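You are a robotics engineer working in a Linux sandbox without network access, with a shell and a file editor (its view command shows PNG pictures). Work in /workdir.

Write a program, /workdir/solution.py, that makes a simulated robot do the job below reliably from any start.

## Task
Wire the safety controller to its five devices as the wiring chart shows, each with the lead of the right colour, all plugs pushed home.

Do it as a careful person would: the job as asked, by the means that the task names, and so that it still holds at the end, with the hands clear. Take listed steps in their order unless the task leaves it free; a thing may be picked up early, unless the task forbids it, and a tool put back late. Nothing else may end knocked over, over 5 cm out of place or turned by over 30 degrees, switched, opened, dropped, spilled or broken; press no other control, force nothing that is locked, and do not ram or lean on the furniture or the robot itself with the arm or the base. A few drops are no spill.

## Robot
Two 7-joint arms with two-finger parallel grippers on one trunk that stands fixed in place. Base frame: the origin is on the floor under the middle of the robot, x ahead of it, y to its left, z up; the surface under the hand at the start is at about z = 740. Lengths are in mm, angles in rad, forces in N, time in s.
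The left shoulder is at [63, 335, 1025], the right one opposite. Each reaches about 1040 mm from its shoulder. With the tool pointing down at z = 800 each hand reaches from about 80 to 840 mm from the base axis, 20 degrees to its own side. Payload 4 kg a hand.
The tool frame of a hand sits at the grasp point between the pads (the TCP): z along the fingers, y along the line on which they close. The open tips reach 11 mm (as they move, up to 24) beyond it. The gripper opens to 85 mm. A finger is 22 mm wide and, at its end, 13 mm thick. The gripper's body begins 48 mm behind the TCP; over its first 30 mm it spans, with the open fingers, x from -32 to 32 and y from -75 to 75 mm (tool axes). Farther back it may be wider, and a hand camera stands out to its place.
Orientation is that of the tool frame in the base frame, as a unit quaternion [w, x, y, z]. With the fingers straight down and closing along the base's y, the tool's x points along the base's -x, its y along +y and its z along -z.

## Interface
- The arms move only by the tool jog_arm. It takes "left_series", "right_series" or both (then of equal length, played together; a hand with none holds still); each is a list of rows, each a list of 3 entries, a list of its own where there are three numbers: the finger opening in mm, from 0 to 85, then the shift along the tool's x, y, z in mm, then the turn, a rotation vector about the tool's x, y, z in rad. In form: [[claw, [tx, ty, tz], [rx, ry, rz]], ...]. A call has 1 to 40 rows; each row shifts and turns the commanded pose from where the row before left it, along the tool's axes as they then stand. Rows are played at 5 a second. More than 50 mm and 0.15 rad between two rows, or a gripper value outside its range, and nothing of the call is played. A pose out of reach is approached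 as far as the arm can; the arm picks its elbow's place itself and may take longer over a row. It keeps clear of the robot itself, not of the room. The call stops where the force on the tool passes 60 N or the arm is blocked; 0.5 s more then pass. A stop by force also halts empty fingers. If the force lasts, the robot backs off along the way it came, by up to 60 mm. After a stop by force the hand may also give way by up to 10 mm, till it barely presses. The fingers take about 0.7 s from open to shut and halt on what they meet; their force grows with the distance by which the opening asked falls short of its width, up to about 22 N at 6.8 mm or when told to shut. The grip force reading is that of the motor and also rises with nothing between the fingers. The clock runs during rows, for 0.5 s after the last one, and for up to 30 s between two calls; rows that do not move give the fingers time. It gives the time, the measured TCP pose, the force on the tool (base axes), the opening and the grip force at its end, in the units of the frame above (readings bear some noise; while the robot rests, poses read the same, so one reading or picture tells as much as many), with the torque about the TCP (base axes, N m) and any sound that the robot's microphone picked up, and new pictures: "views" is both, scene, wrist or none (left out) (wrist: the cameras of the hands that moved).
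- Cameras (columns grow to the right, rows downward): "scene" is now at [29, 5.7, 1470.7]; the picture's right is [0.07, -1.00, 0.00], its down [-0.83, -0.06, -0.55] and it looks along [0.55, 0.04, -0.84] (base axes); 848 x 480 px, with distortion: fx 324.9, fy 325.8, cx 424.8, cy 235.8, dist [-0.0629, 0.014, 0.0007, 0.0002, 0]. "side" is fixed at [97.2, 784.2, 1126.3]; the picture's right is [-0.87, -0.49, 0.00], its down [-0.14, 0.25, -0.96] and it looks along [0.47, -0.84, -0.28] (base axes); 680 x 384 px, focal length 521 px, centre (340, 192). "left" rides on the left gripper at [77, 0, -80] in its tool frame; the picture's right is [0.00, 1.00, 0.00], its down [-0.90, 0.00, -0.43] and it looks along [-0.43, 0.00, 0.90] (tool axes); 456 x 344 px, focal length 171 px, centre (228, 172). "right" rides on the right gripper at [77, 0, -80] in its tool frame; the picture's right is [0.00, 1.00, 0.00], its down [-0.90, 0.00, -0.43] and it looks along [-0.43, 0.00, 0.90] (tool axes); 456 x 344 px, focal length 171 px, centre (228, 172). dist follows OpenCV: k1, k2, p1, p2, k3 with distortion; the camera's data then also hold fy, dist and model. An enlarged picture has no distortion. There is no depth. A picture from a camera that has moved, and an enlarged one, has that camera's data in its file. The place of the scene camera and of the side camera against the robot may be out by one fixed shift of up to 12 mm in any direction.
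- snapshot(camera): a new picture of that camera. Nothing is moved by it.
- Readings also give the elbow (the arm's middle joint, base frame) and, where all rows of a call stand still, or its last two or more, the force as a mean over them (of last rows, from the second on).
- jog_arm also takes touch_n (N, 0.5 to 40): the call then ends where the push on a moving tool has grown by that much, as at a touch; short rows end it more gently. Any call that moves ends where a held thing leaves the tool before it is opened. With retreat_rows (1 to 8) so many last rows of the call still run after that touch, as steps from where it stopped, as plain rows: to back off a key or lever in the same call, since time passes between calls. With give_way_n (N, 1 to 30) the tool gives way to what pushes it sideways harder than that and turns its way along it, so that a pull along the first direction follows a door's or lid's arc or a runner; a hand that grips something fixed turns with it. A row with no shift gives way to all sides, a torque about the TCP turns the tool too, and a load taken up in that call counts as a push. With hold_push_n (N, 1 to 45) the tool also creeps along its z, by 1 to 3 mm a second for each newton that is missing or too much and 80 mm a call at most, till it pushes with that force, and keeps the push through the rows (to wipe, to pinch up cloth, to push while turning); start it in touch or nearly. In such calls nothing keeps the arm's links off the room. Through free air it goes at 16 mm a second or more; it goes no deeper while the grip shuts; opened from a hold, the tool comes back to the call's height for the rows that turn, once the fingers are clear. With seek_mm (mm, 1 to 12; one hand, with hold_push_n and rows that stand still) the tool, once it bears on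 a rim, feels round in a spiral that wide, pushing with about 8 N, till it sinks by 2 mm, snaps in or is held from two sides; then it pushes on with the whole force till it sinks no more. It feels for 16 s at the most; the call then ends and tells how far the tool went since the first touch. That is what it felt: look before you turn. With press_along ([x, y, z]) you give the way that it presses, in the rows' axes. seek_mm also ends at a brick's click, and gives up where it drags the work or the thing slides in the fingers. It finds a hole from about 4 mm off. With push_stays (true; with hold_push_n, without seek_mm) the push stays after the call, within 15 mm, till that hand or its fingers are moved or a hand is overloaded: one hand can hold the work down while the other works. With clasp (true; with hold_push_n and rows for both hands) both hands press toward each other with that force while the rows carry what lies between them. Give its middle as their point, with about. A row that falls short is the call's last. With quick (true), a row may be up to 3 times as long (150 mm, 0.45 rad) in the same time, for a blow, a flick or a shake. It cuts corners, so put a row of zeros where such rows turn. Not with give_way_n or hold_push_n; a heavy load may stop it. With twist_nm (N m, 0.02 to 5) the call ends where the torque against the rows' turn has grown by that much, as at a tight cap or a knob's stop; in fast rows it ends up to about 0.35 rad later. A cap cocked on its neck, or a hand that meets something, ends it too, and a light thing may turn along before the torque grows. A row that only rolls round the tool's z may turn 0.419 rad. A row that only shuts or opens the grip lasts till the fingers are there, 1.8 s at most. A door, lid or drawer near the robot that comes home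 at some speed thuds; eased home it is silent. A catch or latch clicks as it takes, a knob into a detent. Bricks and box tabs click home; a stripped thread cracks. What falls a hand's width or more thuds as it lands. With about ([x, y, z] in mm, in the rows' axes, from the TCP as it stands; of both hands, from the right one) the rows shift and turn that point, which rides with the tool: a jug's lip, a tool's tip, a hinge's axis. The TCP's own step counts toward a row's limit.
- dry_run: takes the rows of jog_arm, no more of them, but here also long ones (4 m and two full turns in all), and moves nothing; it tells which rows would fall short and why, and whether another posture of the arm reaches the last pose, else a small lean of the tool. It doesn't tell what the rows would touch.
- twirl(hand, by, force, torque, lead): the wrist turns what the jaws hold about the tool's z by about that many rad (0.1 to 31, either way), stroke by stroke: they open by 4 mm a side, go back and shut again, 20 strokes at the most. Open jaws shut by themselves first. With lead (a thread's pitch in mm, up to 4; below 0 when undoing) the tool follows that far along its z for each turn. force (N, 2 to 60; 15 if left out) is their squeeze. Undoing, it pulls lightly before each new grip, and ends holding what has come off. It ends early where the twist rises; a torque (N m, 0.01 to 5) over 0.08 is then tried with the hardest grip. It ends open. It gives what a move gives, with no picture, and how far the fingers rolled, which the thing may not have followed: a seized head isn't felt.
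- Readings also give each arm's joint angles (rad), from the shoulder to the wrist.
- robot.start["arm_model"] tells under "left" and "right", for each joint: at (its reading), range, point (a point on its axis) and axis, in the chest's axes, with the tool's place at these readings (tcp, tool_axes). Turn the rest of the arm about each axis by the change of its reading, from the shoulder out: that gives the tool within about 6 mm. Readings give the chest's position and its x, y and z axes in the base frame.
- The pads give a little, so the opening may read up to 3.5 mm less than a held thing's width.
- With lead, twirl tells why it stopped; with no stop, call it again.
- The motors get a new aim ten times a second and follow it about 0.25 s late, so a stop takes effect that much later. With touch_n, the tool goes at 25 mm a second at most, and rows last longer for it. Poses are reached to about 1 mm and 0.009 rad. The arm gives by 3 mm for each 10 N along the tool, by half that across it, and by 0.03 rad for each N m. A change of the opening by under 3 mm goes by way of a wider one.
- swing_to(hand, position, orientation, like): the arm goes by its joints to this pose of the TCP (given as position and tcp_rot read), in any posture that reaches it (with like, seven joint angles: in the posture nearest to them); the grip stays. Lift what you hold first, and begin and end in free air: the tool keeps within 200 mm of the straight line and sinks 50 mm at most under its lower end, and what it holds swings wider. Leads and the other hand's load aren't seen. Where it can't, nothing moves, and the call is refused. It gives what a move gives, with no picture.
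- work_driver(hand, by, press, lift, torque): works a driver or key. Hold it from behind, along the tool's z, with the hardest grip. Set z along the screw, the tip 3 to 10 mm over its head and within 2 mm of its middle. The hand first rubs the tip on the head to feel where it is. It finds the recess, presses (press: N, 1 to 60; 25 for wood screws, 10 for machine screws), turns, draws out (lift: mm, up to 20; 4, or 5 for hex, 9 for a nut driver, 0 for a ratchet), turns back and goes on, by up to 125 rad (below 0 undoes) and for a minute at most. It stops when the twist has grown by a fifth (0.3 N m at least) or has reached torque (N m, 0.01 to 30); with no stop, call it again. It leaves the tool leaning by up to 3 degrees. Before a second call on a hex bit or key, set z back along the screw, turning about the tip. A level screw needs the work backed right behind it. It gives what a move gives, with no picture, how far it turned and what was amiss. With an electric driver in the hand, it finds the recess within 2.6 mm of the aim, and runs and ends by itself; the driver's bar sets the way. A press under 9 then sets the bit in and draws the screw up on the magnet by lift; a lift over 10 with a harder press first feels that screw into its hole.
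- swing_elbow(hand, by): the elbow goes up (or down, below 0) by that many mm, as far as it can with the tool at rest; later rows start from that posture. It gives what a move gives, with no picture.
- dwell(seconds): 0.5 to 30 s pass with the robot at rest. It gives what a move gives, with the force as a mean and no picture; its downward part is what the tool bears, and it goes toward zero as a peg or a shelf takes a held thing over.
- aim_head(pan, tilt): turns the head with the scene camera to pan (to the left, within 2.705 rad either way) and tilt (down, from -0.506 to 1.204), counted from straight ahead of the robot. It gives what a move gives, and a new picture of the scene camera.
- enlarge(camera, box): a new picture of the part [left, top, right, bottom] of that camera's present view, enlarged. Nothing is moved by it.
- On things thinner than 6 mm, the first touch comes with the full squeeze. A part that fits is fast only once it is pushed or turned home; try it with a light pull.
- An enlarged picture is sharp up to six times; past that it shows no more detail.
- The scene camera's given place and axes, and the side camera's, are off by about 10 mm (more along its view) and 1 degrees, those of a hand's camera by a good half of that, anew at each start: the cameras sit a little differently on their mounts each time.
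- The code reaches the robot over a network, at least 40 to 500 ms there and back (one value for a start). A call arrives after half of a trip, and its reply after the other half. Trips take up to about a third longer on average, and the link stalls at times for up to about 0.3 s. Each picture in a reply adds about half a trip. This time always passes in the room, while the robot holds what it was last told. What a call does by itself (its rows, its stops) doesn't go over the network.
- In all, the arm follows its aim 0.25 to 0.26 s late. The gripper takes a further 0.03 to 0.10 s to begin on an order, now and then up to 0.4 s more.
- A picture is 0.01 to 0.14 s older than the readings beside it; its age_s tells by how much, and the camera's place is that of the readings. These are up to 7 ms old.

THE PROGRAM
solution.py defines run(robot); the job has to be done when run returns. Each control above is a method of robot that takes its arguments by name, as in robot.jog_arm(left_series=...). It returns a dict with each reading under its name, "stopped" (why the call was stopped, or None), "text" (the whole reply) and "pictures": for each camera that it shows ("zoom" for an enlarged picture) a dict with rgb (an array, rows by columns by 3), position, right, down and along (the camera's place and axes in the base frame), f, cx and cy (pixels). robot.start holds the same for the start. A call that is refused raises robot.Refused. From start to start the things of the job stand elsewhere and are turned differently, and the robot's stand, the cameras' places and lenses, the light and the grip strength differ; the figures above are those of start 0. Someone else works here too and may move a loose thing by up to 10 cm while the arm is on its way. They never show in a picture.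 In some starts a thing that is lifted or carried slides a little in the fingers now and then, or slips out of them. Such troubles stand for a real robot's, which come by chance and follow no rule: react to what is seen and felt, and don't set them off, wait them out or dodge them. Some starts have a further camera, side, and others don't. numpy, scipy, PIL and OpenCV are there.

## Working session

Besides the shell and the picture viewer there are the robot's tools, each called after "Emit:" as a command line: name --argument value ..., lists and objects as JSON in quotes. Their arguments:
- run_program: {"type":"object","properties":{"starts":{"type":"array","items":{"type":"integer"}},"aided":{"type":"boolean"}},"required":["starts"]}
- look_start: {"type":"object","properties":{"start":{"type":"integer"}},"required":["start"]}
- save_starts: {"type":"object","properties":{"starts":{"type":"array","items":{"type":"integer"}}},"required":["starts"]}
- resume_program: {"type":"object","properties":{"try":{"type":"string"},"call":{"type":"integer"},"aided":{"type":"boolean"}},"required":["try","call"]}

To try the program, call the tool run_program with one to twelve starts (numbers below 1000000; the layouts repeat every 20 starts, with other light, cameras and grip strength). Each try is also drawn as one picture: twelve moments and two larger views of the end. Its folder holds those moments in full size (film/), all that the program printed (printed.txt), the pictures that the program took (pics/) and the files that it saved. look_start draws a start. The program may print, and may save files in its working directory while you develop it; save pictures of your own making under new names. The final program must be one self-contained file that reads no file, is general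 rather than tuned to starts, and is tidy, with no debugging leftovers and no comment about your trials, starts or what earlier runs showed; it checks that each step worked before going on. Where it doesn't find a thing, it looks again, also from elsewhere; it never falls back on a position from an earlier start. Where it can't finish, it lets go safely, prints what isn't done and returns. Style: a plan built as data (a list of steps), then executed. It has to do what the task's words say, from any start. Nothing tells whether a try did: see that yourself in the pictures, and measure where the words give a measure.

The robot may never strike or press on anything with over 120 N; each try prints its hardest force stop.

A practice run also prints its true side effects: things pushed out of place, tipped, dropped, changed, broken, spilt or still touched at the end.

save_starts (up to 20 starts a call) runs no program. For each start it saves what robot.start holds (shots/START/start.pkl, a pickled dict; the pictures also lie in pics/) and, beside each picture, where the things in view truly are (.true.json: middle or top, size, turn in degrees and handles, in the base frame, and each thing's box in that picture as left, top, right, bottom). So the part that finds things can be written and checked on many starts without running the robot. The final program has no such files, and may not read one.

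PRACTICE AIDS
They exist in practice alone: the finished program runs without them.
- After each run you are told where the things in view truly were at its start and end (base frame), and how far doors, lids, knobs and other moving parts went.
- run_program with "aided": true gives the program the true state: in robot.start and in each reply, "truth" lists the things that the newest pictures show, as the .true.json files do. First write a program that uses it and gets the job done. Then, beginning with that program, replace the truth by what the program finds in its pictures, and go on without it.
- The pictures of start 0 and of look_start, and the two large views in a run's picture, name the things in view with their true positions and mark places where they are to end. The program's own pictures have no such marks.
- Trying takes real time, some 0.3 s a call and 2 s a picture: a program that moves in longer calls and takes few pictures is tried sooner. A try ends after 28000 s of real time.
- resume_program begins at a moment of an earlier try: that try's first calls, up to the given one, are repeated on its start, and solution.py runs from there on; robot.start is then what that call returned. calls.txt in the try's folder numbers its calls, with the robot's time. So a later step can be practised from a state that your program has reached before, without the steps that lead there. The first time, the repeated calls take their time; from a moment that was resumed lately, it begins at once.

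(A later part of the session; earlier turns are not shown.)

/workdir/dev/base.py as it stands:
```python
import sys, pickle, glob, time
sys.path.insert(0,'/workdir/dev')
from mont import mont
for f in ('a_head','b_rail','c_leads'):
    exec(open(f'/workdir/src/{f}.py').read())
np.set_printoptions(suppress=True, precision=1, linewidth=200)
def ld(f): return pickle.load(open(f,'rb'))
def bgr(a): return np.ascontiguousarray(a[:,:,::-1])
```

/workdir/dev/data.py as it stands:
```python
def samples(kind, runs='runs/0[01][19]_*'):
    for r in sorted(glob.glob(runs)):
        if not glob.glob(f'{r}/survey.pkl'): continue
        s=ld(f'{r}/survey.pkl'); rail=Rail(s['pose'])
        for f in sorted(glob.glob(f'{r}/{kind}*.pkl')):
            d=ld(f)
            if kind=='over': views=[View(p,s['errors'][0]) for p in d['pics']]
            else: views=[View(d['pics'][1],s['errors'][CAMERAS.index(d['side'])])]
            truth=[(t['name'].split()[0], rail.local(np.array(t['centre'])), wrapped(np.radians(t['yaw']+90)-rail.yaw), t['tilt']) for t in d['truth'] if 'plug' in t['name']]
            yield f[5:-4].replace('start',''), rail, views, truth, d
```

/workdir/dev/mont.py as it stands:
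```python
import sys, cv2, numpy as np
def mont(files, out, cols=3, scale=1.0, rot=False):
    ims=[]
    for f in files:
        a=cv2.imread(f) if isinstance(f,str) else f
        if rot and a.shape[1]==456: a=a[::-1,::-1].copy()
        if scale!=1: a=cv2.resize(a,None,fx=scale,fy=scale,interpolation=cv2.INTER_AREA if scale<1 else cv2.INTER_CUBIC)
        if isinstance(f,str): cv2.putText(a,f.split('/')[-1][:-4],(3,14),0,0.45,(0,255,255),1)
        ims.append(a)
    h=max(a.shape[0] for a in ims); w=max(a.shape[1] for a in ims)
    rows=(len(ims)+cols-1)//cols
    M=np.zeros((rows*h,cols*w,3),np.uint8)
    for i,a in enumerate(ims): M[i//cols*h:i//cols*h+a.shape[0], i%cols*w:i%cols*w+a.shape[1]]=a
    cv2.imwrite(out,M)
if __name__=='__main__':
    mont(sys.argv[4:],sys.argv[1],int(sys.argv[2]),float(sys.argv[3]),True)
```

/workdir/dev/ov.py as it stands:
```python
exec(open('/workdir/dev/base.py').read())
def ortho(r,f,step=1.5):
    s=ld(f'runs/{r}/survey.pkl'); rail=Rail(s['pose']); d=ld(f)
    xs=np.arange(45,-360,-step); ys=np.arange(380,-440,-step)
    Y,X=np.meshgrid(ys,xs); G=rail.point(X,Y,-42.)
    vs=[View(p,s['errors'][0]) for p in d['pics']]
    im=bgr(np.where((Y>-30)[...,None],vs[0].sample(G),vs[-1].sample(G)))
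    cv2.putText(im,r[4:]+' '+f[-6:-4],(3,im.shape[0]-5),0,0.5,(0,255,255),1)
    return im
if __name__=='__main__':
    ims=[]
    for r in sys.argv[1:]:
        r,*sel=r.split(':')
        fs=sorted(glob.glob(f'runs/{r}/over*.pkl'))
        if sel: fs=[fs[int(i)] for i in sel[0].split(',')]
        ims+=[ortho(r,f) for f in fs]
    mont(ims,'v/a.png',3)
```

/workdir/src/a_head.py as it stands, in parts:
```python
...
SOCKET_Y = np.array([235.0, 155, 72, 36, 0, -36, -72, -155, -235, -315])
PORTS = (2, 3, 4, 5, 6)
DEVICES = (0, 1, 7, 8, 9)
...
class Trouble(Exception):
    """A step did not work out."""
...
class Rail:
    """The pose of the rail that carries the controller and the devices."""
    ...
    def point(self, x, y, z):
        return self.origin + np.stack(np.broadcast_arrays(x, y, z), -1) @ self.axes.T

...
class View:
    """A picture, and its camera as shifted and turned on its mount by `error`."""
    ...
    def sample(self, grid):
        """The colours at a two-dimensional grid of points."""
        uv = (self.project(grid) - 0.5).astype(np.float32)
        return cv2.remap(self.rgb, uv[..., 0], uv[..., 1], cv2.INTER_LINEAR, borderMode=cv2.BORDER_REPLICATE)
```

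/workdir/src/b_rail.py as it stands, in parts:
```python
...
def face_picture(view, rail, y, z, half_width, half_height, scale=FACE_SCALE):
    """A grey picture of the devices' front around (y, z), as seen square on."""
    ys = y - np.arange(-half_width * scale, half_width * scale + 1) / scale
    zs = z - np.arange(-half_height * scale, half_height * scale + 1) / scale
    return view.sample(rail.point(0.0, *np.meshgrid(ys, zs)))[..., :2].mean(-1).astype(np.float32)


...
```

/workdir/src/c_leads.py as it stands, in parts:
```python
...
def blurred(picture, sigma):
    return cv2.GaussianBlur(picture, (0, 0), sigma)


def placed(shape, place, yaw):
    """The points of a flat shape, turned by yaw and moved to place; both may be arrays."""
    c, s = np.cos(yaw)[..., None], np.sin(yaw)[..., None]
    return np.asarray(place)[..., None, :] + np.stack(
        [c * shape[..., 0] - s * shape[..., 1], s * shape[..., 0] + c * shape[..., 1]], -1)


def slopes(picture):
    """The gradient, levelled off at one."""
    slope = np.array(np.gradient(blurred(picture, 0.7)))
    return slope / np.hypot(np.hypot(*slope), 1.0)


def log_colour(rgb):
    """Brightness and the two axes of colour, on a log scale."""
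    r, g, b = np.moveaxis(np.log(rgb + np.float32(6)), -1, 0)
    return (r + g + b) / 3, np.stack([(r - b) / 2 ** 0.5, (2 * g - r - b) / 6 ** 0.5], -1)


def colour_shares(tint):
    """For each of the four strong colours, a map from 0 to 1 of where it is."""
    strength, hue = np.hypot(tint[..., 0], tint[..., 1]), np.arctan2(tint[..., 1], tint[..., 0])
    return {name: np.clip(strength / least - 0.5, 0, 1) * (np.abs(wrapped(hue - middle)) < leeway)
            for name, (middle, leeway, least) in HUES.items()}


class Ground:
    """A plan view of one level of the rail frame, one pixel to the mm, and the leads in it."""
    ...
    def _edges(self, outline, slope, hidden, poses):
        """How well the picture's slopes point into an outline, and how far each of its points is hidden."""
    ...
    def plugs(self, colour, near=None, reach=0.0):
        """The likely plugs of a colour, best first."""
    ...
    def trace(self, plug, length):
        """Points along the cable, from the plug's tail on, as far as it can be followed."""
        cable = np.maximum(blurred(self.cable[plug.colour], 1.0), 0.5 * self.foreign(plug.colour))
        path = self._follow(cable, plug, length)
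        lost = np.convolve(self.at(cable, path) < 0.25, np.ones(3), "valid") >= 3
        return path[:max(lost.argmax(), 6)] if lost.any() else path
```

View /workdir/v/a.png

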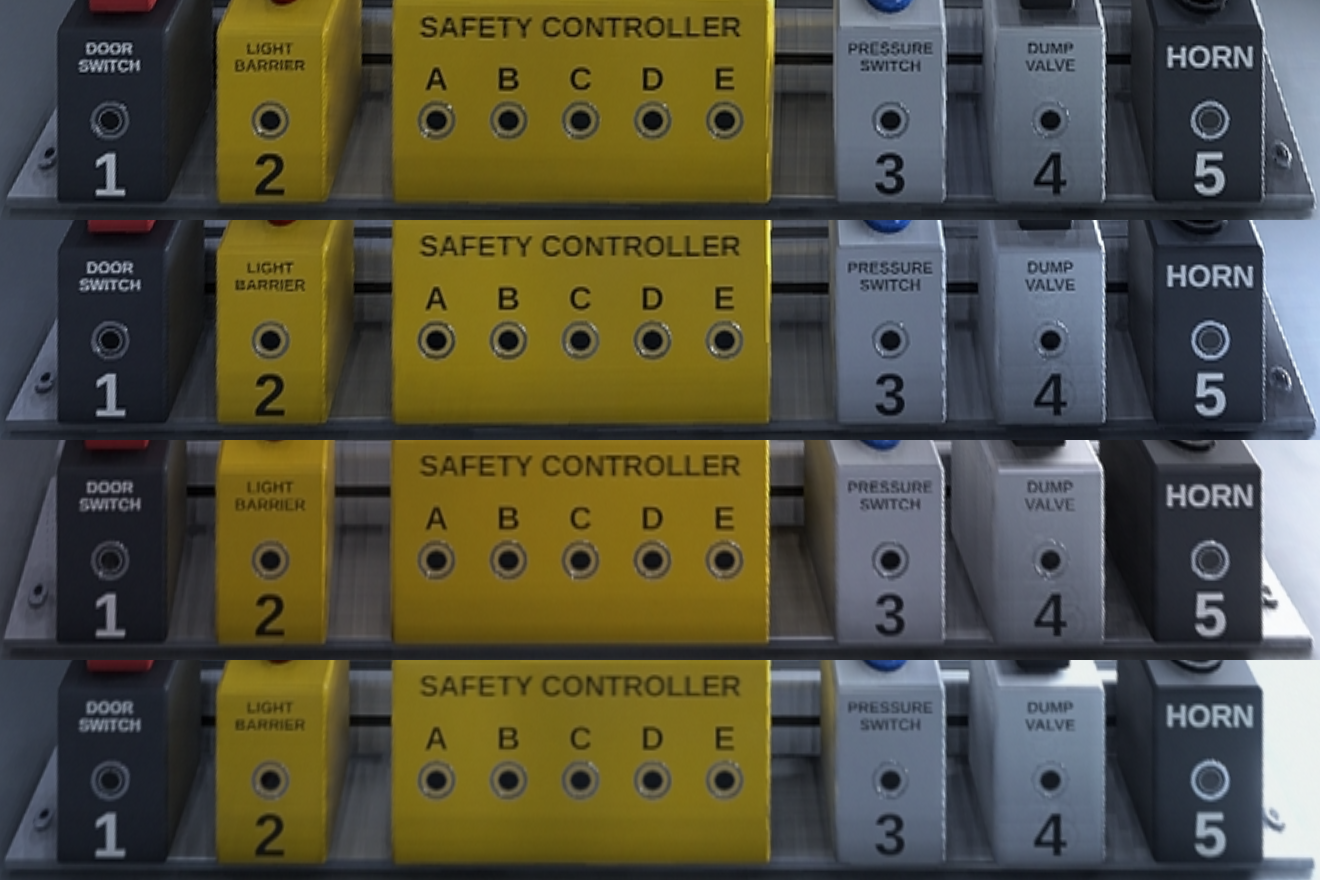

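View /workdir/v/b.png

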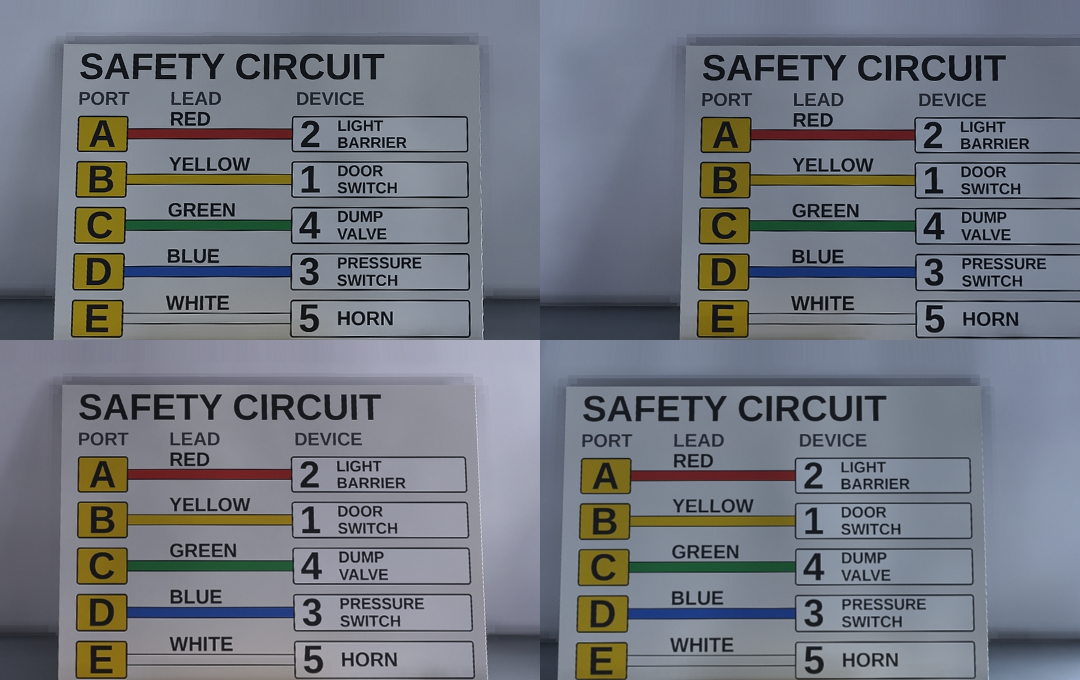

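```bash
cd /workdir && cat > src/d_chart.py <<'E'


# ---------------------------------------------------------------- the chart

Lead = namedtuple("Lead", "colour sockets")
CHART_SCALE = 2


def chart_plane(rail, y, height):
    """Points on the plane in which the chart leans behind the rail."""
    return rail.point(100 + 0.4 * height, y, 30 + 0.92 * height)


def glyph(grey):
    """The character in the middle of a patch, brought to a standard size."""
    grey = blurred(grey.astype(np.float32), 0.8)
    ink = np.abs(grey - np.median(grey))
    _, labels, stats, _ = cv2.connectedComponentsWithStats((ink > 0.5 * np.percentile(ink, 97)).astype(np.uint8))
    rows, columns = grey.shape
    central = np.bincount(labels[rows // 4:-rows // 4, columns // 4:-columns // 4].ravel(), minlength=2)
    best = 1 + central[1:].argmax()
    left, top, width, height = stats[min(best, len(stats) - 1), :4]
    shape = cv2.resize((labels == best)[top:top + height, left:left + width].astype(np.float32), (20, 24),
                       interpolation=cv2.INTER_AREA)
    shape = blurred(shape, 0.8).ravel()
    return (shape - shape.mean()) / (np.linalg.norm(shape - shape.mean()) + 1e-6)


def matched(likeness, least, what):
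    """Pairs each row with a column of its own."""
    rows, columns = linear_sum_assignment(-likeness)
    if likeness[rows, columns].min() < least:
        raise Trouble(f"the {what} on the chart can't be made out")
    return columns


def read_chart(chart_view, face_view, rail):
    """The leads, each with its port and its device's socket, matched by the characters printed on them."""
    steps = 1 / CHART_SCALE
    chart = chart_view.sample(chart_plane(rail, *np.meshgrid(np.arange(330, -400, -steps), np.arange(300, -40, -steps))))
    light, tint = log_colour(blurred(chart, 1.0))
    yellow = cv2.morphologyEx((colour_shares(tint)["yellow"] > 0.5).astype(np.uint8), cv2.MORPH_CLOSE, np.ones((3, 3)))
    outlines = cv2.findContours(yellow, cv2.RETR_EXTERNAL, cv2.CHAIN_APPROX_SIMPLE)[0]
    solid = cv2.morphologyEx(cv2.drawContours(yellow, outlines, -1, 1, -1), cv2.MORPH_OPEN, np.ones((41, 41)))
    _, _, stats, middles = cv2.connectedComponentsWithStats(solid)
    tags = middles[(np.abs(stats[:, 2:4] / CHART_SCALE - [49, 35]) < [12, 9]).all(1)]
    tags = tags[np.argsort(tags[:, 1])][:5]
    if len(tags) < 5 or np.ptp(np.diff(tags[:, 1])) > 8 * CHART_SCALE:
        raise Trouble("the rows of the chart are not in sight")
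    unit = np.ptp(tags[:, 1]) / 4 / 46

    def patch(picture, tag, right, down, half_width, half_height):
        return cv2.getRectSubPix(picture, (int(2 * half_width * unit), int(2 * half_height * unit)),
                                 tuple(tag + unit * np.array([right, down])))

    def mean_tint(tag, right, down):
        return np.array([np.median(patch(tint[..., i].copy(), tag, right, down, 8, 2.5)) for i in (0, 1)])

    bars = colour_shares(np.array([mean_tint(tag, 170, 0) - mean_tint(tag, 170, -15) for tag in tags]))
    bars["white"] = 1 - np.max(list(bars.values()), axis=0)
    colours = matched(np.array([bars[name] for name in COLOURS]).T, 0.5, "colours")

    def sockets_named(sockets, right, z, half_height, what):
        printed = [glyph(patch(np.exp(light), tag, right, 0, 16, 16)) for tag in tags]
        labels = [glyph(face_picture(face_view, rail, SOCKET_Y[k], z, 13, half_height)) for k in sockets]
        likeness = np.array(printed) @ np.array(labels).T
        log(what, np.diag(likeness[:, linear_sum_assignment(-likeness)[1]]).min().round(2), np.sort(likeness, 1)[:, -2].max().round(2))  # DEV
        return [sockets[i] for i in matched(likeness, 0.4, what)]

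    ports = sockets_named(PORTS, 0, 21, 9, "letters")
    devices = sockets_named(DEVICES, 210, -27, 13, "numbers")
    return [Lead(COLOURS[i], tuple(sorted(pair))) for i, *pair in zip(colours, ports, devices)]
E
sed -i "s/for f in ('a_head','b_rail','c_leads'):/log=print\nfor f in ('a_head','b_rail','c_leads','d_chart'):/" dev/base.py
cat > dev/t9.py <<'E'
exec(open('/workdir/dev/base.py').read())
out=[]
log=lambda *a: out.append(a[1:])
for r in sorted(glob.glob('runs/0[01][19]_*')):
    if not glob.glob(r+'/survey.pkl'): continue
    s=ld(f'{r}/survey.pkl'); rail=Rail(s['pose'])
    if 'chart' not in s: continue
    cam,pic,_=s['shots'][0]; v=View(pic,s['errors'][0])
    out.clear(); t=time.process_time()
    try: print(r[5:], [(l.colour[0],)+l.sockets for l in read_chart(View(s['chart'],s['errors'][0]), v, rail)], np.array(out).ravel().tolist(), round(time.process_time()-t,2))
    except Trouble as e: print(r,e,out)
E
python dev/t9.py | sed 's/0000000[0-9]*//g; s/9999999[0-9]*//g'
```

```text
009_start0 [('r', 1, 2), ('y', 0, 3), ('g', 4, 8), ('b', 5, 7), ('w', 6, 9)] [0.949999988079071, 0.6399999856948853, 0.949999988079071, 0.5600000023841858] 0.64
009_start1 [('r', 1, 2), ('y', 0, 3), ('g', 4, 8), ('b', 5, 7), ('w', 6, 9)] [0.9200000166893005, 0.6700000166893005, 0.9599999785423279, 0.5400000214576721] 0.4
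009_start10 [('r', 1, 2), ('y', 0, 3), ('g', 4, 8), ('b', 5, 7), ('w', 6, 9)] [0.8899999856948853, 0.6800000071525574, 0.949999988079071, 0.5400000214576721] 0.34
009_start18 [('r', 1, 2), ('y', 0, 3), ('g', 4, 8), ('b', 5, 7), ('w', 6, 9)] [0.8999999761581421, 0.6700000166893005, 0.9700000286102295, 0.5600000023841858] 0.49
009_start2 [('r', 1, 2), ('y', 0, 3), ('g', 4, 8), ('b', 5, 7), ('w', 6, 9)] [0.9399999976158142, 0.6800000071525574, 0.9599999785423279, 0.5600000023841858] 0.47
009_start3 [('r', 1, 2), ('y', 0, 3), ('g', 4, 8), ('b', 5, 7), ('w', 6, 9)] [0.949999988079071, 0.6800000071525574, 0.949999988079071, 0.5600000023841858] 0.44
009_start4 [('r', 1, 2), ('y', 0, 3), ('g', 4, 8), ('b', 5, 7), ('w', 6, 9)] [0.949999988079071, 0.6499999761581421, 0.9800000190734863, 0.5699999928474426] 0.38
009_start5 [('r', 1, 2), ('y', 0, 3), ('g', 4, 8), ('b', 5, 7), ('w', 6, 9)] [0.9399999976158142, 0.699999988079071, 0.9599999785423279, 0.5600000023841858] 0.48
009_start7 [('r', 1, 2), ('y', 0, 3), ('g', 4, 8), ('b', 5, 7), ('w', 6, 9)] [0.9399999976158142, 0.6700000166893005, 0.9599999785423279, 0.5600000023841858] 0.52
009_start9 [('r', 1, 2), ('y', 0, 3), ('g', 4, 8), ('b', 5, 7), ('w', 6, 9)] [0.949999988079071, 0.6499999761581421, 0.949999988079071, 0.5799999833106995] 0.49
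011_start23 [('r', 1, 2), ('y', 0, 3), ('g', 4, 8), ('b', 5, 7), ('w', 6, 9)] [0.9100000262260437, 0.6800000071525574, 0.9599999785423279, 0.5699999928474426] 0.58
011_start25 [('r', 1, 2), ('y', 0, 3), ('g', 4, 8), ('b', 5, 7), ('w', 6, 9)] [0.9599999785423279, 0.6700000166893005, 0.9399999976158142, 0.5600000023841858] 0.48
011_start26 [('r', 1, 2), ('y', 0, 3), ('g', 4, 8), ('b', 5, 7), ('w', 6, 9)] [0.9300000071525574, 0.6800000071525574, 0.9399999976158142, 0.5899999737739563] 0.51
011_start28 [('r', 1, 2), ('y', 0, 3), ('g', 4, 8), ('b', 5, 7), ('w', 6, 9)] [0.9399999976158142, 0.6399999856948853, 0.8500000238418579, 0.5199999809265137] 0.5
011_start31 [('r', 1, 2), ('y', 0, 3), ('g', 4, 8), ('b', 5, 7), ('w', 6, 9)] [0.9200000166893005, 0.699999988079071, 0.9399999976158142, 0.5799999833106995] 0.52
011_start32 [('r', 1, 2), ('y', 0, 3), ('g', 4, 8), ('b', 5, 7), ('w', 6, 9)] [0.9300000071525574, 0.6399999856948853, 0.9399999976158142, 0.5799999833106995] 0.48
011_start33 [('r', 1, 2), ('y', 0, 3), ('g', 4, 8), ('b', 5, 7), ('w', 6, 9)] [0.9300000071525574, 0.6899999976158142, 0.9399999976158142, 0.5600000023841858] 0.51
011_start34 [('r', 1, 2), ('y', 0, 3), ('g', 4, 8), ('b', 5, 7), ('w', 6, 9)] [0.9300000071525574, 0.6600000262260437, 0.9599999785423279, 0.550000011920929] 0.48
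011_start35 [('r', 1, 2), ('y', 0, 3), ('g', 4, 8), ('b', 5, 7), ('w', 6, 9)] [0.949999988079071, 0.6499999761581421, 0.9700000286102295, 0.550000011920929] 0.51
011_start36 [('r', 1, 2), ('y', 0, 3), ('g', 4, 8), ('b', 5, 7), ('w', 6, 9)] [0.9399999976158142, 0.6600000262260437, 0.9399999976158142, 0.5799999833106995] 0.5
011_start37 [('r', 1, 2), ('y', 0, 3), ('g', 4, 8), ('b', 5, 7), ('w', 6, 9)] [0.8999999761581421, 0.6399999856948853, 0.9599999785423279, 0.5799999833106995] 0.5
011_start39 [('r', 1, 2), ('y', 0, 3), ('g', 4, 8), ('b', 5, 7), ('w', 6, 9)] [0.9300000071525574, 0.6399999856948853, 0.9399999976158142, 0.5600000023841858] 0.46
```

```bash
cd /workdir && sed -i 's/matched(likeness, 0.4, what)/matched(likeness, 0.6, what)/' src/d_chart.py && cat > dev/t10.py <<'E'
exec(open('/workdir/dev/base.py').read())
CB=dict(red=(0,0,255),yellow=(0,255,255),green=(0,255,0),blue=(255,128,0),white=(255,255,255))
def show(g,k=1.0):
    im=bgr(np.clip(g.rgb,0,255).astype(np.uint8)[::-1,::-1]); 
    return cv2.resize(im,None,fx=k,fy=k)
def px(g,p,k=1.0): return ((np.array(g.rgb.shape[:2])-1-(p-g.corner))[...,::-1]*k).round().astype(np.int32)
if __name__=='__main__':
  ims=[]
  for r in sys.argv[1:]:
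    r,*i=r.split(':'); i=int(i[0]) if i else 0
    s=ld(f'runs/{r}/survey.pkl'); rail=Rail(s['pose']); d=ld(sorted(glob.glob(f'runs/{r}/over*.pkl'))[i])
    g=Ground([View(p,s['errors'][0]) for p in d['pics']],rail,(-350,10),(-440,400))
    k=0.7; im=show(g,k)
    for c in COLOURS:
        for p in g.plugs(c)[:2]:
            cv2.polylines(im,[px(g,placed(np.array([[-19,8],[28,4],[28,-4],[-19,-8.]]),p.place,p.yaw),k)],True,(255,0,255),1)
            for q in px(g,g.trace(p,220),k)[::2]: cv2.circle(im,tuple(q),1,(0,0,0),-1)
    cv2.putText(im,r[4:],(3,im.shape[0]-5),0,0.5,(0,255,255),1)
    ims.append(im)
  mont(ims,'v/a.png',3)
E
python dev/t10.py 009_start{0,1,2,3,4,5,7,9,10,18} 011_start{26,28,31,32,33,34,35,36,37,39}
```

```text
(no output)
```

View /workdir/v/a.png

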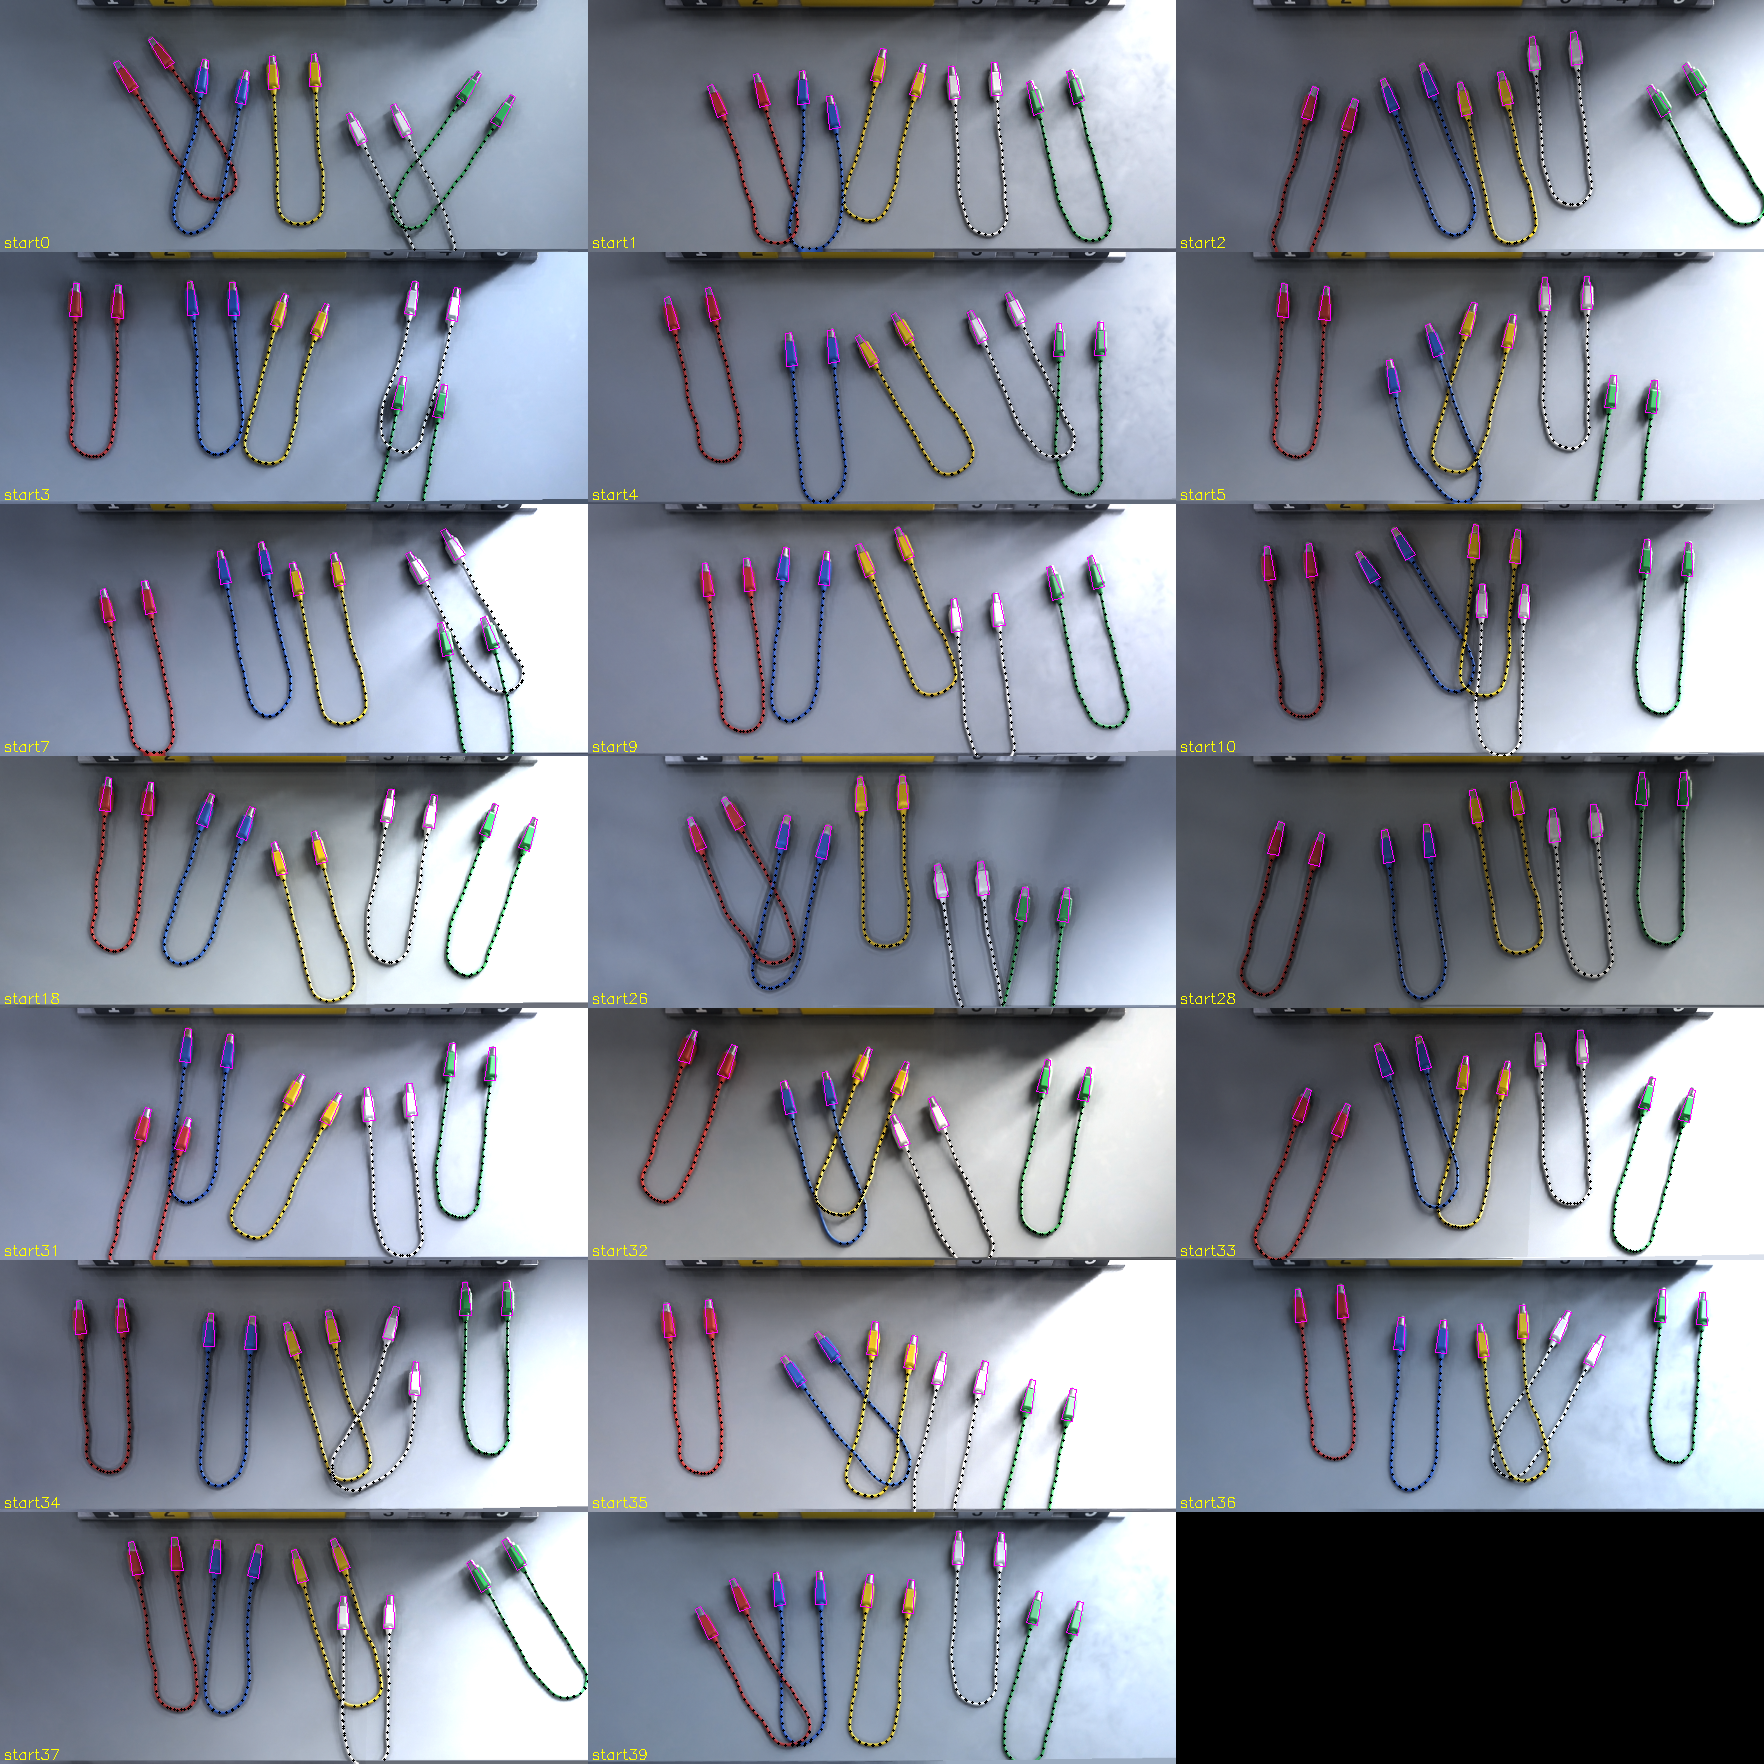

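```bash
cd /workdir && for r in runs/009_* runs/011_*; do echo "$r: $(tr '\n' '|' < $r/printed.txt | cut -c1-230)"; done; cat dev/x.py | head -80
```

```text
runs/009_start0: white 6 no snap|green 4 width 0.0|green 4 width 0.1|green 4 width 0.1|seated 8 clock 427.9|
runs/009_start1: yellow 0 no snap|white 6 no snap|seated 7 clock 351.4|
runs/009_start10: white 6 no snap|seated 6 clock 350.2|
runs/009_start18: green 4 width 0.1|seated 8 clock 358.2|
runs/009_start2: yellow 3 width 2.6|yellow 3 no snap|green 8 width 0.0|green 8 width 0.0|seated 7 clock 414.4|
runs/009_start3: yellow 0 no snap|yellow 0 no snap|yellow 0 no snap|green 8 no snap|green 8 no snap|white 9 no snap|white 9 no snap|white 9 no snap|blue 7 no snap|blue 7 no snap|blue 7 no snap|seated 2 clock 643.9|
runs/009_start4: yellow 3 no snap|green 8 width 0.4|green 8 width 0.2|seated 9 clock 475.6|
runs/009_start5: red 2 no snap|red 2 no snap|red 2 no snap|yellow 0 no snap|yellow 0 no snap|yellow 0 no snap|blue 7 width 0.1|blue 7 width 0.0|blue 7 no snap|green 8 no snap|green 8 width 0.3|seated 2 clock 666.3|
runs/009_start7: green 8 no snap|green 8 no snap|seated 8 clock 458.2|
runs/009_start9: seated 9 clock 435.6|
runs/011_start23: yellow 0 width 3.4|yellow 0 width 0.0|white 9 width 2.9|white 9 width 2.8|white 9 width 2.9|seated 7 clock 528.7|
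runs/011_start25: green 4 width 0.2|green 4 width 0.0|seated 9 clock 441.2|
runs/011_start26: white 9 width 0.2|white 9 width 0.0|red 1 no snap|yellow 0 width 0.0|yellow 0 width 0.1|green 8 width 0.1|green 8 width 0.0|green 8 width 0.0|seated 4 clock 500.2|
runs/011_start28: yellow 0 width 0.0|yellow 0 width 0.0|white 9 width 6.4|white 9 stopped in row 5 (right hand): the force on the tool changed|white 9 stopped in row 6 (right hand): the force on the tool changed|blue 7 stopped in row 5 (right hand)
runs/011_start31: white 9 width 0.0|white 9 width 0.0|seated 8 clock 475.1|
runs/011_start32: seated 9 clock 391.2|
runs/011_start33: yellow 0 stopped in row 6 (left hand): the force on the tool changed |yellow 0 stopped in row 2 (left hand): the force on the tool changed |seated 8 clock 323.2|
runs/011_start34: blue 7 stopped in row 5 (left hand): the force on the tool changed |green 4 width 0.0|green 4 width 0.0|seated 8 clock 419.1|
runs/011_start35: yellow 3 width 0.2|yellow 3 width 0.0|yellow 3 width 2.7|green 4 no snap|green 4 width 0.1|seated 7 clock 547.0|
runs/011_start36: blue 7 width 0.0|blue 7 width 7.7|red 2 width 0.3|seated 8 clock 408.1|
runs/011_start37: white 9 width 0.0|white 9 width 0.3|blue 5 stopped in row 3 (left hand): the force on the tool changed |blue 5 stopped in row 3 (left hand): the force on the tool changed |blue 5 stopped in row 3 (left hand): the force on the tool
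runs/011_start39: blue 7 stopped in row 9 (left hand): the held thing left the tool; |seated 9 clock 518.2|
def run(robot):
    np.set_printoptions(precision=2)
    for side, sg in SIDES.items():
        h = Hand(robot, side)
        h.take_posture(); log('#', side, h.reply['clock'], np.array(h.reading('joint angles')))
        def dry(path):
            rows = []; pos, ax = h.aim, h.aim_axes
            for g, ga in path:
                rows.append([0.0, (ax.T @ (g - pos)).tolist(), turn_between(ax, ga).tolist()]); pos, ax = g, ga
            t = robot.dry_run(**{side + '_series': rows})['text']
            return '+' if t.startswith('every') else (t.split('joint ')[1][0] if 'joint ' in t else '?')
        for x in (420, 560, 670):
            for y in (-300, -225, -150, -75, 0, 200, 450):
                p = np.array([x, y * sg, 765.])
                row = ''.join(dry([(p + 70 * UP, tool_axes(yaw * sg, 0.25)), (p, tool_axes(yaw * sg, 0.25))]) for yaw in np.arange(-1.6, 1.7, 0.4))
                log('#   ', x, y, row, dry([(p + [60, 0, 175], tool_axes(0, 0))]), dry([(p + [0, 0, 140], tool_axes(0, 0.25))]), dry([(p + [0, 0, 42], tool_axes(0, 0.25))]))
```

```bash
cd /workdir && cat runs/011_start23/log.txt | sed -n 14,48p | cut -c1-260; sed -n 1,5p runs/011_start23/calls.txt | cut -c1-200; nproc; free -g | head -2
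```

```text
right t 63.6 p [ 329.3 -460.2 1081.8] F [-0.1  0.7 -0.5] w 85.1 None [] 
rail [692.6  80.1 789.4   0.1] [[-5.7 -2.8  9.4  0.6  0.7 -0.4]
 [ 4.7  0.   3.2  0.   0.1  0.8]
 [-3.9 -1.1 -2.3 -0.4  0.  -0.1]] 0.2732742277229789 ['0123456789', '0123456789', '123456', '234567', '01234567', '012356', '0123456789', '345678', '2345679', '123456789', '234579']
order ('blue', 'red', 'yellow', 'green', 'white') 2.001698416589421
== blue 5 [-61.5  66.  -41.4] 3.0 90
left t 69.1 p [667.7 147.  930.8] F [ 0.5 -0.4 -0. ] w 0.1 None [] 
dry {'stopped': None, 'text': 'every row is in reach', 'every row is in reach': ''}
left t 71.3 p [622.3 146.8 836.8] F [-0.1  0.3 -0.1] w 0.1 None [] 
left t 74.4 p [622.2 146.  783.9] F [ 0.2  0.7 -0.7] w 0.1 None [] 5
left t 76.3 p [622.1 146.  783.8] F [-0.1 -0.1 -0. ] w 26.2 None [] 
left t 78.2 p [621.6 145.3 767.2] F [-0.3  0.3  0.1] w 26.2 None [] 6
left t 79.8 p [621.7 145.2 767.1] F [ 0.2 -0.   0.2] w 16.3 None [] 
left t 84.5 p [601.2 144.8 856.3] F [-0.2 -0.2  0. ] w 16.3 None [] 4
left t 91.0 p [646.8  43.1 838.4] F [ 0.1  0.3 -0.3] w 16.3 None [] 4
left t 93.1 p [651.5  44.7 808.4] F [-0.2  0.5  0.2] w 16.3 None [] 8
  pre [-16.3   0.6  -0.1] [(array([-31.7,   0.9,  -0.4]), 0.0, 90)]
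left t 97.6 p [668.7  44.  810.2] F [-6.5  0.2  1.9] w 16.3 stopped in row 2 (left hand): it sank and bears again, or is held from two sides; the commanded pose is now the measured one ['heard: snap'] 
  depth [ 0.9 -0.1  1.7] True ['the left tool went since the first touch: [6.7, 0.1, 1.0]']
left t 99.1 p [668.9  44.1 810.1] F [-0.3 -0.1  0.2] w 21.9 None [] 
left t 100.6 p [657.   44.1 869. ] F [-0.7 -0.5  0.3] w 21.9 None [] 
left t 104.4 p [ 330.9  461.2 1078.6] F [ 0.2  0.5 -0.6] w 21.9 None [] 
  sync 1.5 [ 0.9  1.2 -1.4] [-0.4 -0.6 -0.1]
== blue 7 [-59.4 125.  -41.4] 23.0 90
left t 109.9 p [669.6 203.1 933.2] F [0.7 0.2 0.4] w 0.2 None [] 
dry {'stopped': None, 'text': 'every row is in reach', 'every row is in reach': ''}
left t 112.3 p [624.7 201.7 838.7] F [0.2 0.  0. ] w 0.2 None [] 
left t 115.3 p [625.5 201.4 784.1] F [ 0.2  0.  -0.9] w 0.2 None [] 5
left t 117.0 p [625.6 201.4 784.2] F [ 0.1 -0.3 -0. ] w 26.2 None [] 
left t 118.9 p [625.  202.2 769. ] F [-0.7  0.4  0.1] w 26.2 None [] 6
left t 120.6 p [625.1 202.2 769.3] F [-0.1  0.  -0.1] w 15.9 None [] 
left t 126.7 p [605.6 200.7 898. ] F [ 0.4 -0.1 -0.9] w 15.9 None [] 4
left t 141.4 p [644.2 -74.9 840.8] F [-1.  -0.3 -0.6] w 15.9 None [] 4
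left t 143.5 p [651.3 -75.1 811. ] F [ 0.7 -0.1 -0.4] w 15.9 None [] 8
  pre [-17.7  -0.2   0.3] [(array([-32.9,  -0.1,   0.6]), 0.0, 90)]
1 4.7 s jog_arm
2 6.6 s swing_to
3 10.9 s jog_arm
4 13.1 s swing_to
5 14.3 s aim_head
2
               total        used        free      shared  buff/cache   available
Mem:               3           0           3           0           0           3
```

```bash
cd /workdir && python dev/ov.py 011_start{23,25,26,28,31,32,33,34,35,36,37,39}:-1
```

```text
(no output)
```

View /workdir/v/a.png

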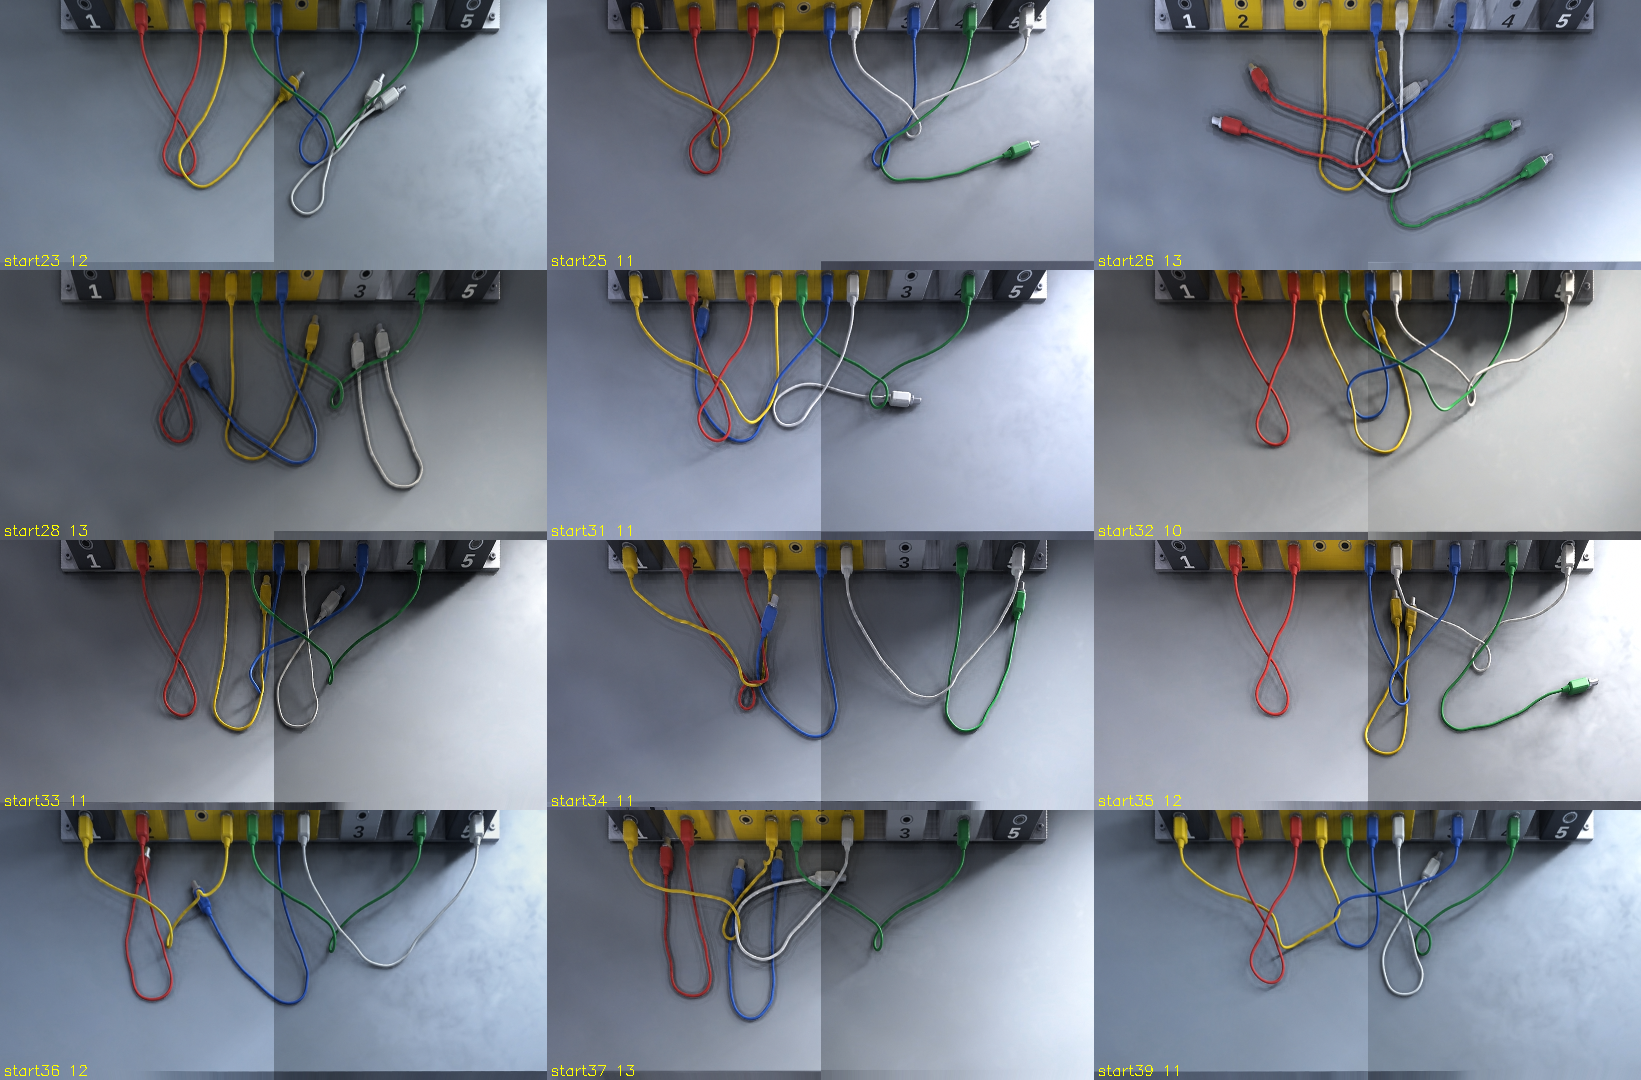

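```bash
cd /workdir && grep '^#' runs/013_start9/log.txt | head -46
cat > dev/t11.py <<'E'
exec(open('/workdir/dev/base.py').read()); exec(open('/workdir/dev/data.py').read())
ims=[];res={}
n=0
for name,rail,views,truth,d in samples('over','runs/011_*'):
    n+=1
    if n%4: continue
    g=Ground(views,rail,(-120,15),(-345,265),level=0.)
    for k,y in enumerate(SOCKET_Y):
        t=[t for t in truth if abs(t[1][2])<3 and abs(t[1][1]-y)<5 and t[1][0]>-25]
        xs=np.arange(-32,-8,0.5)
        poses=np.stack([xs,np.full_like(xs,y),0*xs],1)
        colour={0:'yellow',1:'red',2:'red',3:'yellow',4:'green',5:'blue',6:'white',7:'blue',8:'green',9:'white'}[k]
        slope=g.relief if colour=='white' else slopes(g.share[colour]/0.08)
        e,_=g._edges(OUTLINE,slope,g.coloured,poses); sc=np.average(e,-1,OUTLINE[:,5])
        res.setdefault((k,bool(t)),[]).append((xs[sc.argmax()]-(t[0][1][0] if t else 0),sc.max()))
    if len(ims)<6 and sum(abs(t[1][2])<3 for t in truth)>=8: ims.append(cv2.resize(bgr(g.rgb.clip(0,255).astype(np.uint8)[::-1,::-1]),None,fx=1.4,fy=1.4))
np.set_printoptions(precision=2)
for k in sorted(res):
    a=np.array(res[k]); print(k,len(a),np.percentile(a[:,0],[0,50,100]),np.percentile(a[:,1],[0,50,100]))
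mont(ims,'v/a.png',2)
E
python dev/t11.py
```

```text
# left 7.0 [-1.56  0.7  -1.97  1.75  0.64  1.68  2.51]
#    420 -300 ????????? ? ? +
#    420 -225 ???++???? ? ? +
#    420 -150 ???+++??? ? ? +
#    420 -75 ++++++??? ? + +
#    420 0 +++++++?? + + +
#    420 200 6++++++++ + + +
#    420 450 667++++++ + + +
#    560 -300 ????????? ? ? ?
#    560 -225 7???????? 4 ? ?
#    560 -150 7+??????? 4 ? ?
#    560 -75 7+++????+ + ? ?
#    560 0 7++++++++ + + +
#    560 200 67+++++++ + + +
#    560 450 667++++++ + + +
#    670 -300 77??????? 4 ? ?
#    670 -225 7774????4 4 ? ?
#    670 -150 77+++4444 4 + +
#    670 -75 77+++++44 4 + +
#    670 0 77++++++4 4 + +
#    670 200 67+++++++ + + +
#    670 450 667++++++ + + +
# right 131.1 [-1.56  0.69 -1.96  1.75  0.63  1.68  2.52]
#    420 -300 7+++++444 4 + +
#    420 -225 7++++++++ + + +
#    420 -150 +++++++++ + + +
#    420 -75 +++++++++ + + +
#    420 0 +++++++++ + + +
#    420 200 6++++++++ + + +
#    420 450 667++++++ + + +
#    560 -300 77+444444 4 4 4
#    560 -225 77++++444 4 + +
#    560 -150 7+++++++4 4 + +
#    560 -75 7++++++++ + + +
#    560 0 7++++++++ + + +
#    560 200 67+++++++ + + +
#    560 450 667++++++ + + +
#    670 -300 774444444 4 4 4
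#    670 -225 777444444 4 4 4
#    670 -150 77+++4444 4 4 +
#    670 -75 77+++++44 4 + +
#    670 0 77++++++4 4 + +
#    670 200 67+++++++ + + +
#    670 450 667++++++ + + +
(0, False) 22 [-32. -32. -32.] [0. 0. 0.]
(0, True) 16 [-1.14  0.03  0.75] [0.62 0.9  0.92]
(1, False) 16 [-32. -32. -31.] [0.   0.   0.02]
(1, True) 22 [-1.73 -0.42  0.73] [0.76 0.82 0.88]
(2, False) 21 [-32.  -32.  -14.5] [0. 0. 0.]
(2, True) 17 [-1.    0.01  1.57] [0.63 0.83 0.94]
(3, False) 11 [-23.5 -18.  -16.5] [0.05 0.06 0.09]
(3, True) 27 [-2.4  -0.01  0.72] [0.36 0.43 0.5 ]
(4, False) 26 [-32. -32. -32.] [0. 0. 0.]
(4, True) 12 [-1.76 -0.78  0.06] [0.58 0.63 0.77]
(5, False) 14 [-32. -32. -32.] [0. 0. 0.]
(5, True) 24 [-2.13 -0.69  0.17] [0.68 0.8  0.91]
(6, False) 16 [-10.5  -9.   -8.5] [0.04 0.18 0.22]
(6, True) 22 [-1.1   0.23  2.42] [0.5  0.94 0.96]
(7, False) 22 [-32.  -15.5  -8.5] [-0.    0.    0.01]
(7, True) 16 [-2.75  0.09  0.65] [0.63 0.84 0.86]
(8, False) 22 [-32. -32. -13.] [0.   0.   0.02]
(8, True) 16 [-4.18 -0.07  1.04] [0.74 0.87 0.92]
(9, False) 28 [-8.5 -8.5 -8.5] [0.02 0.1  0.17]
(9, True) 10 [-0.12  0.88  1.74] [0.53 0.61 0.79]
```

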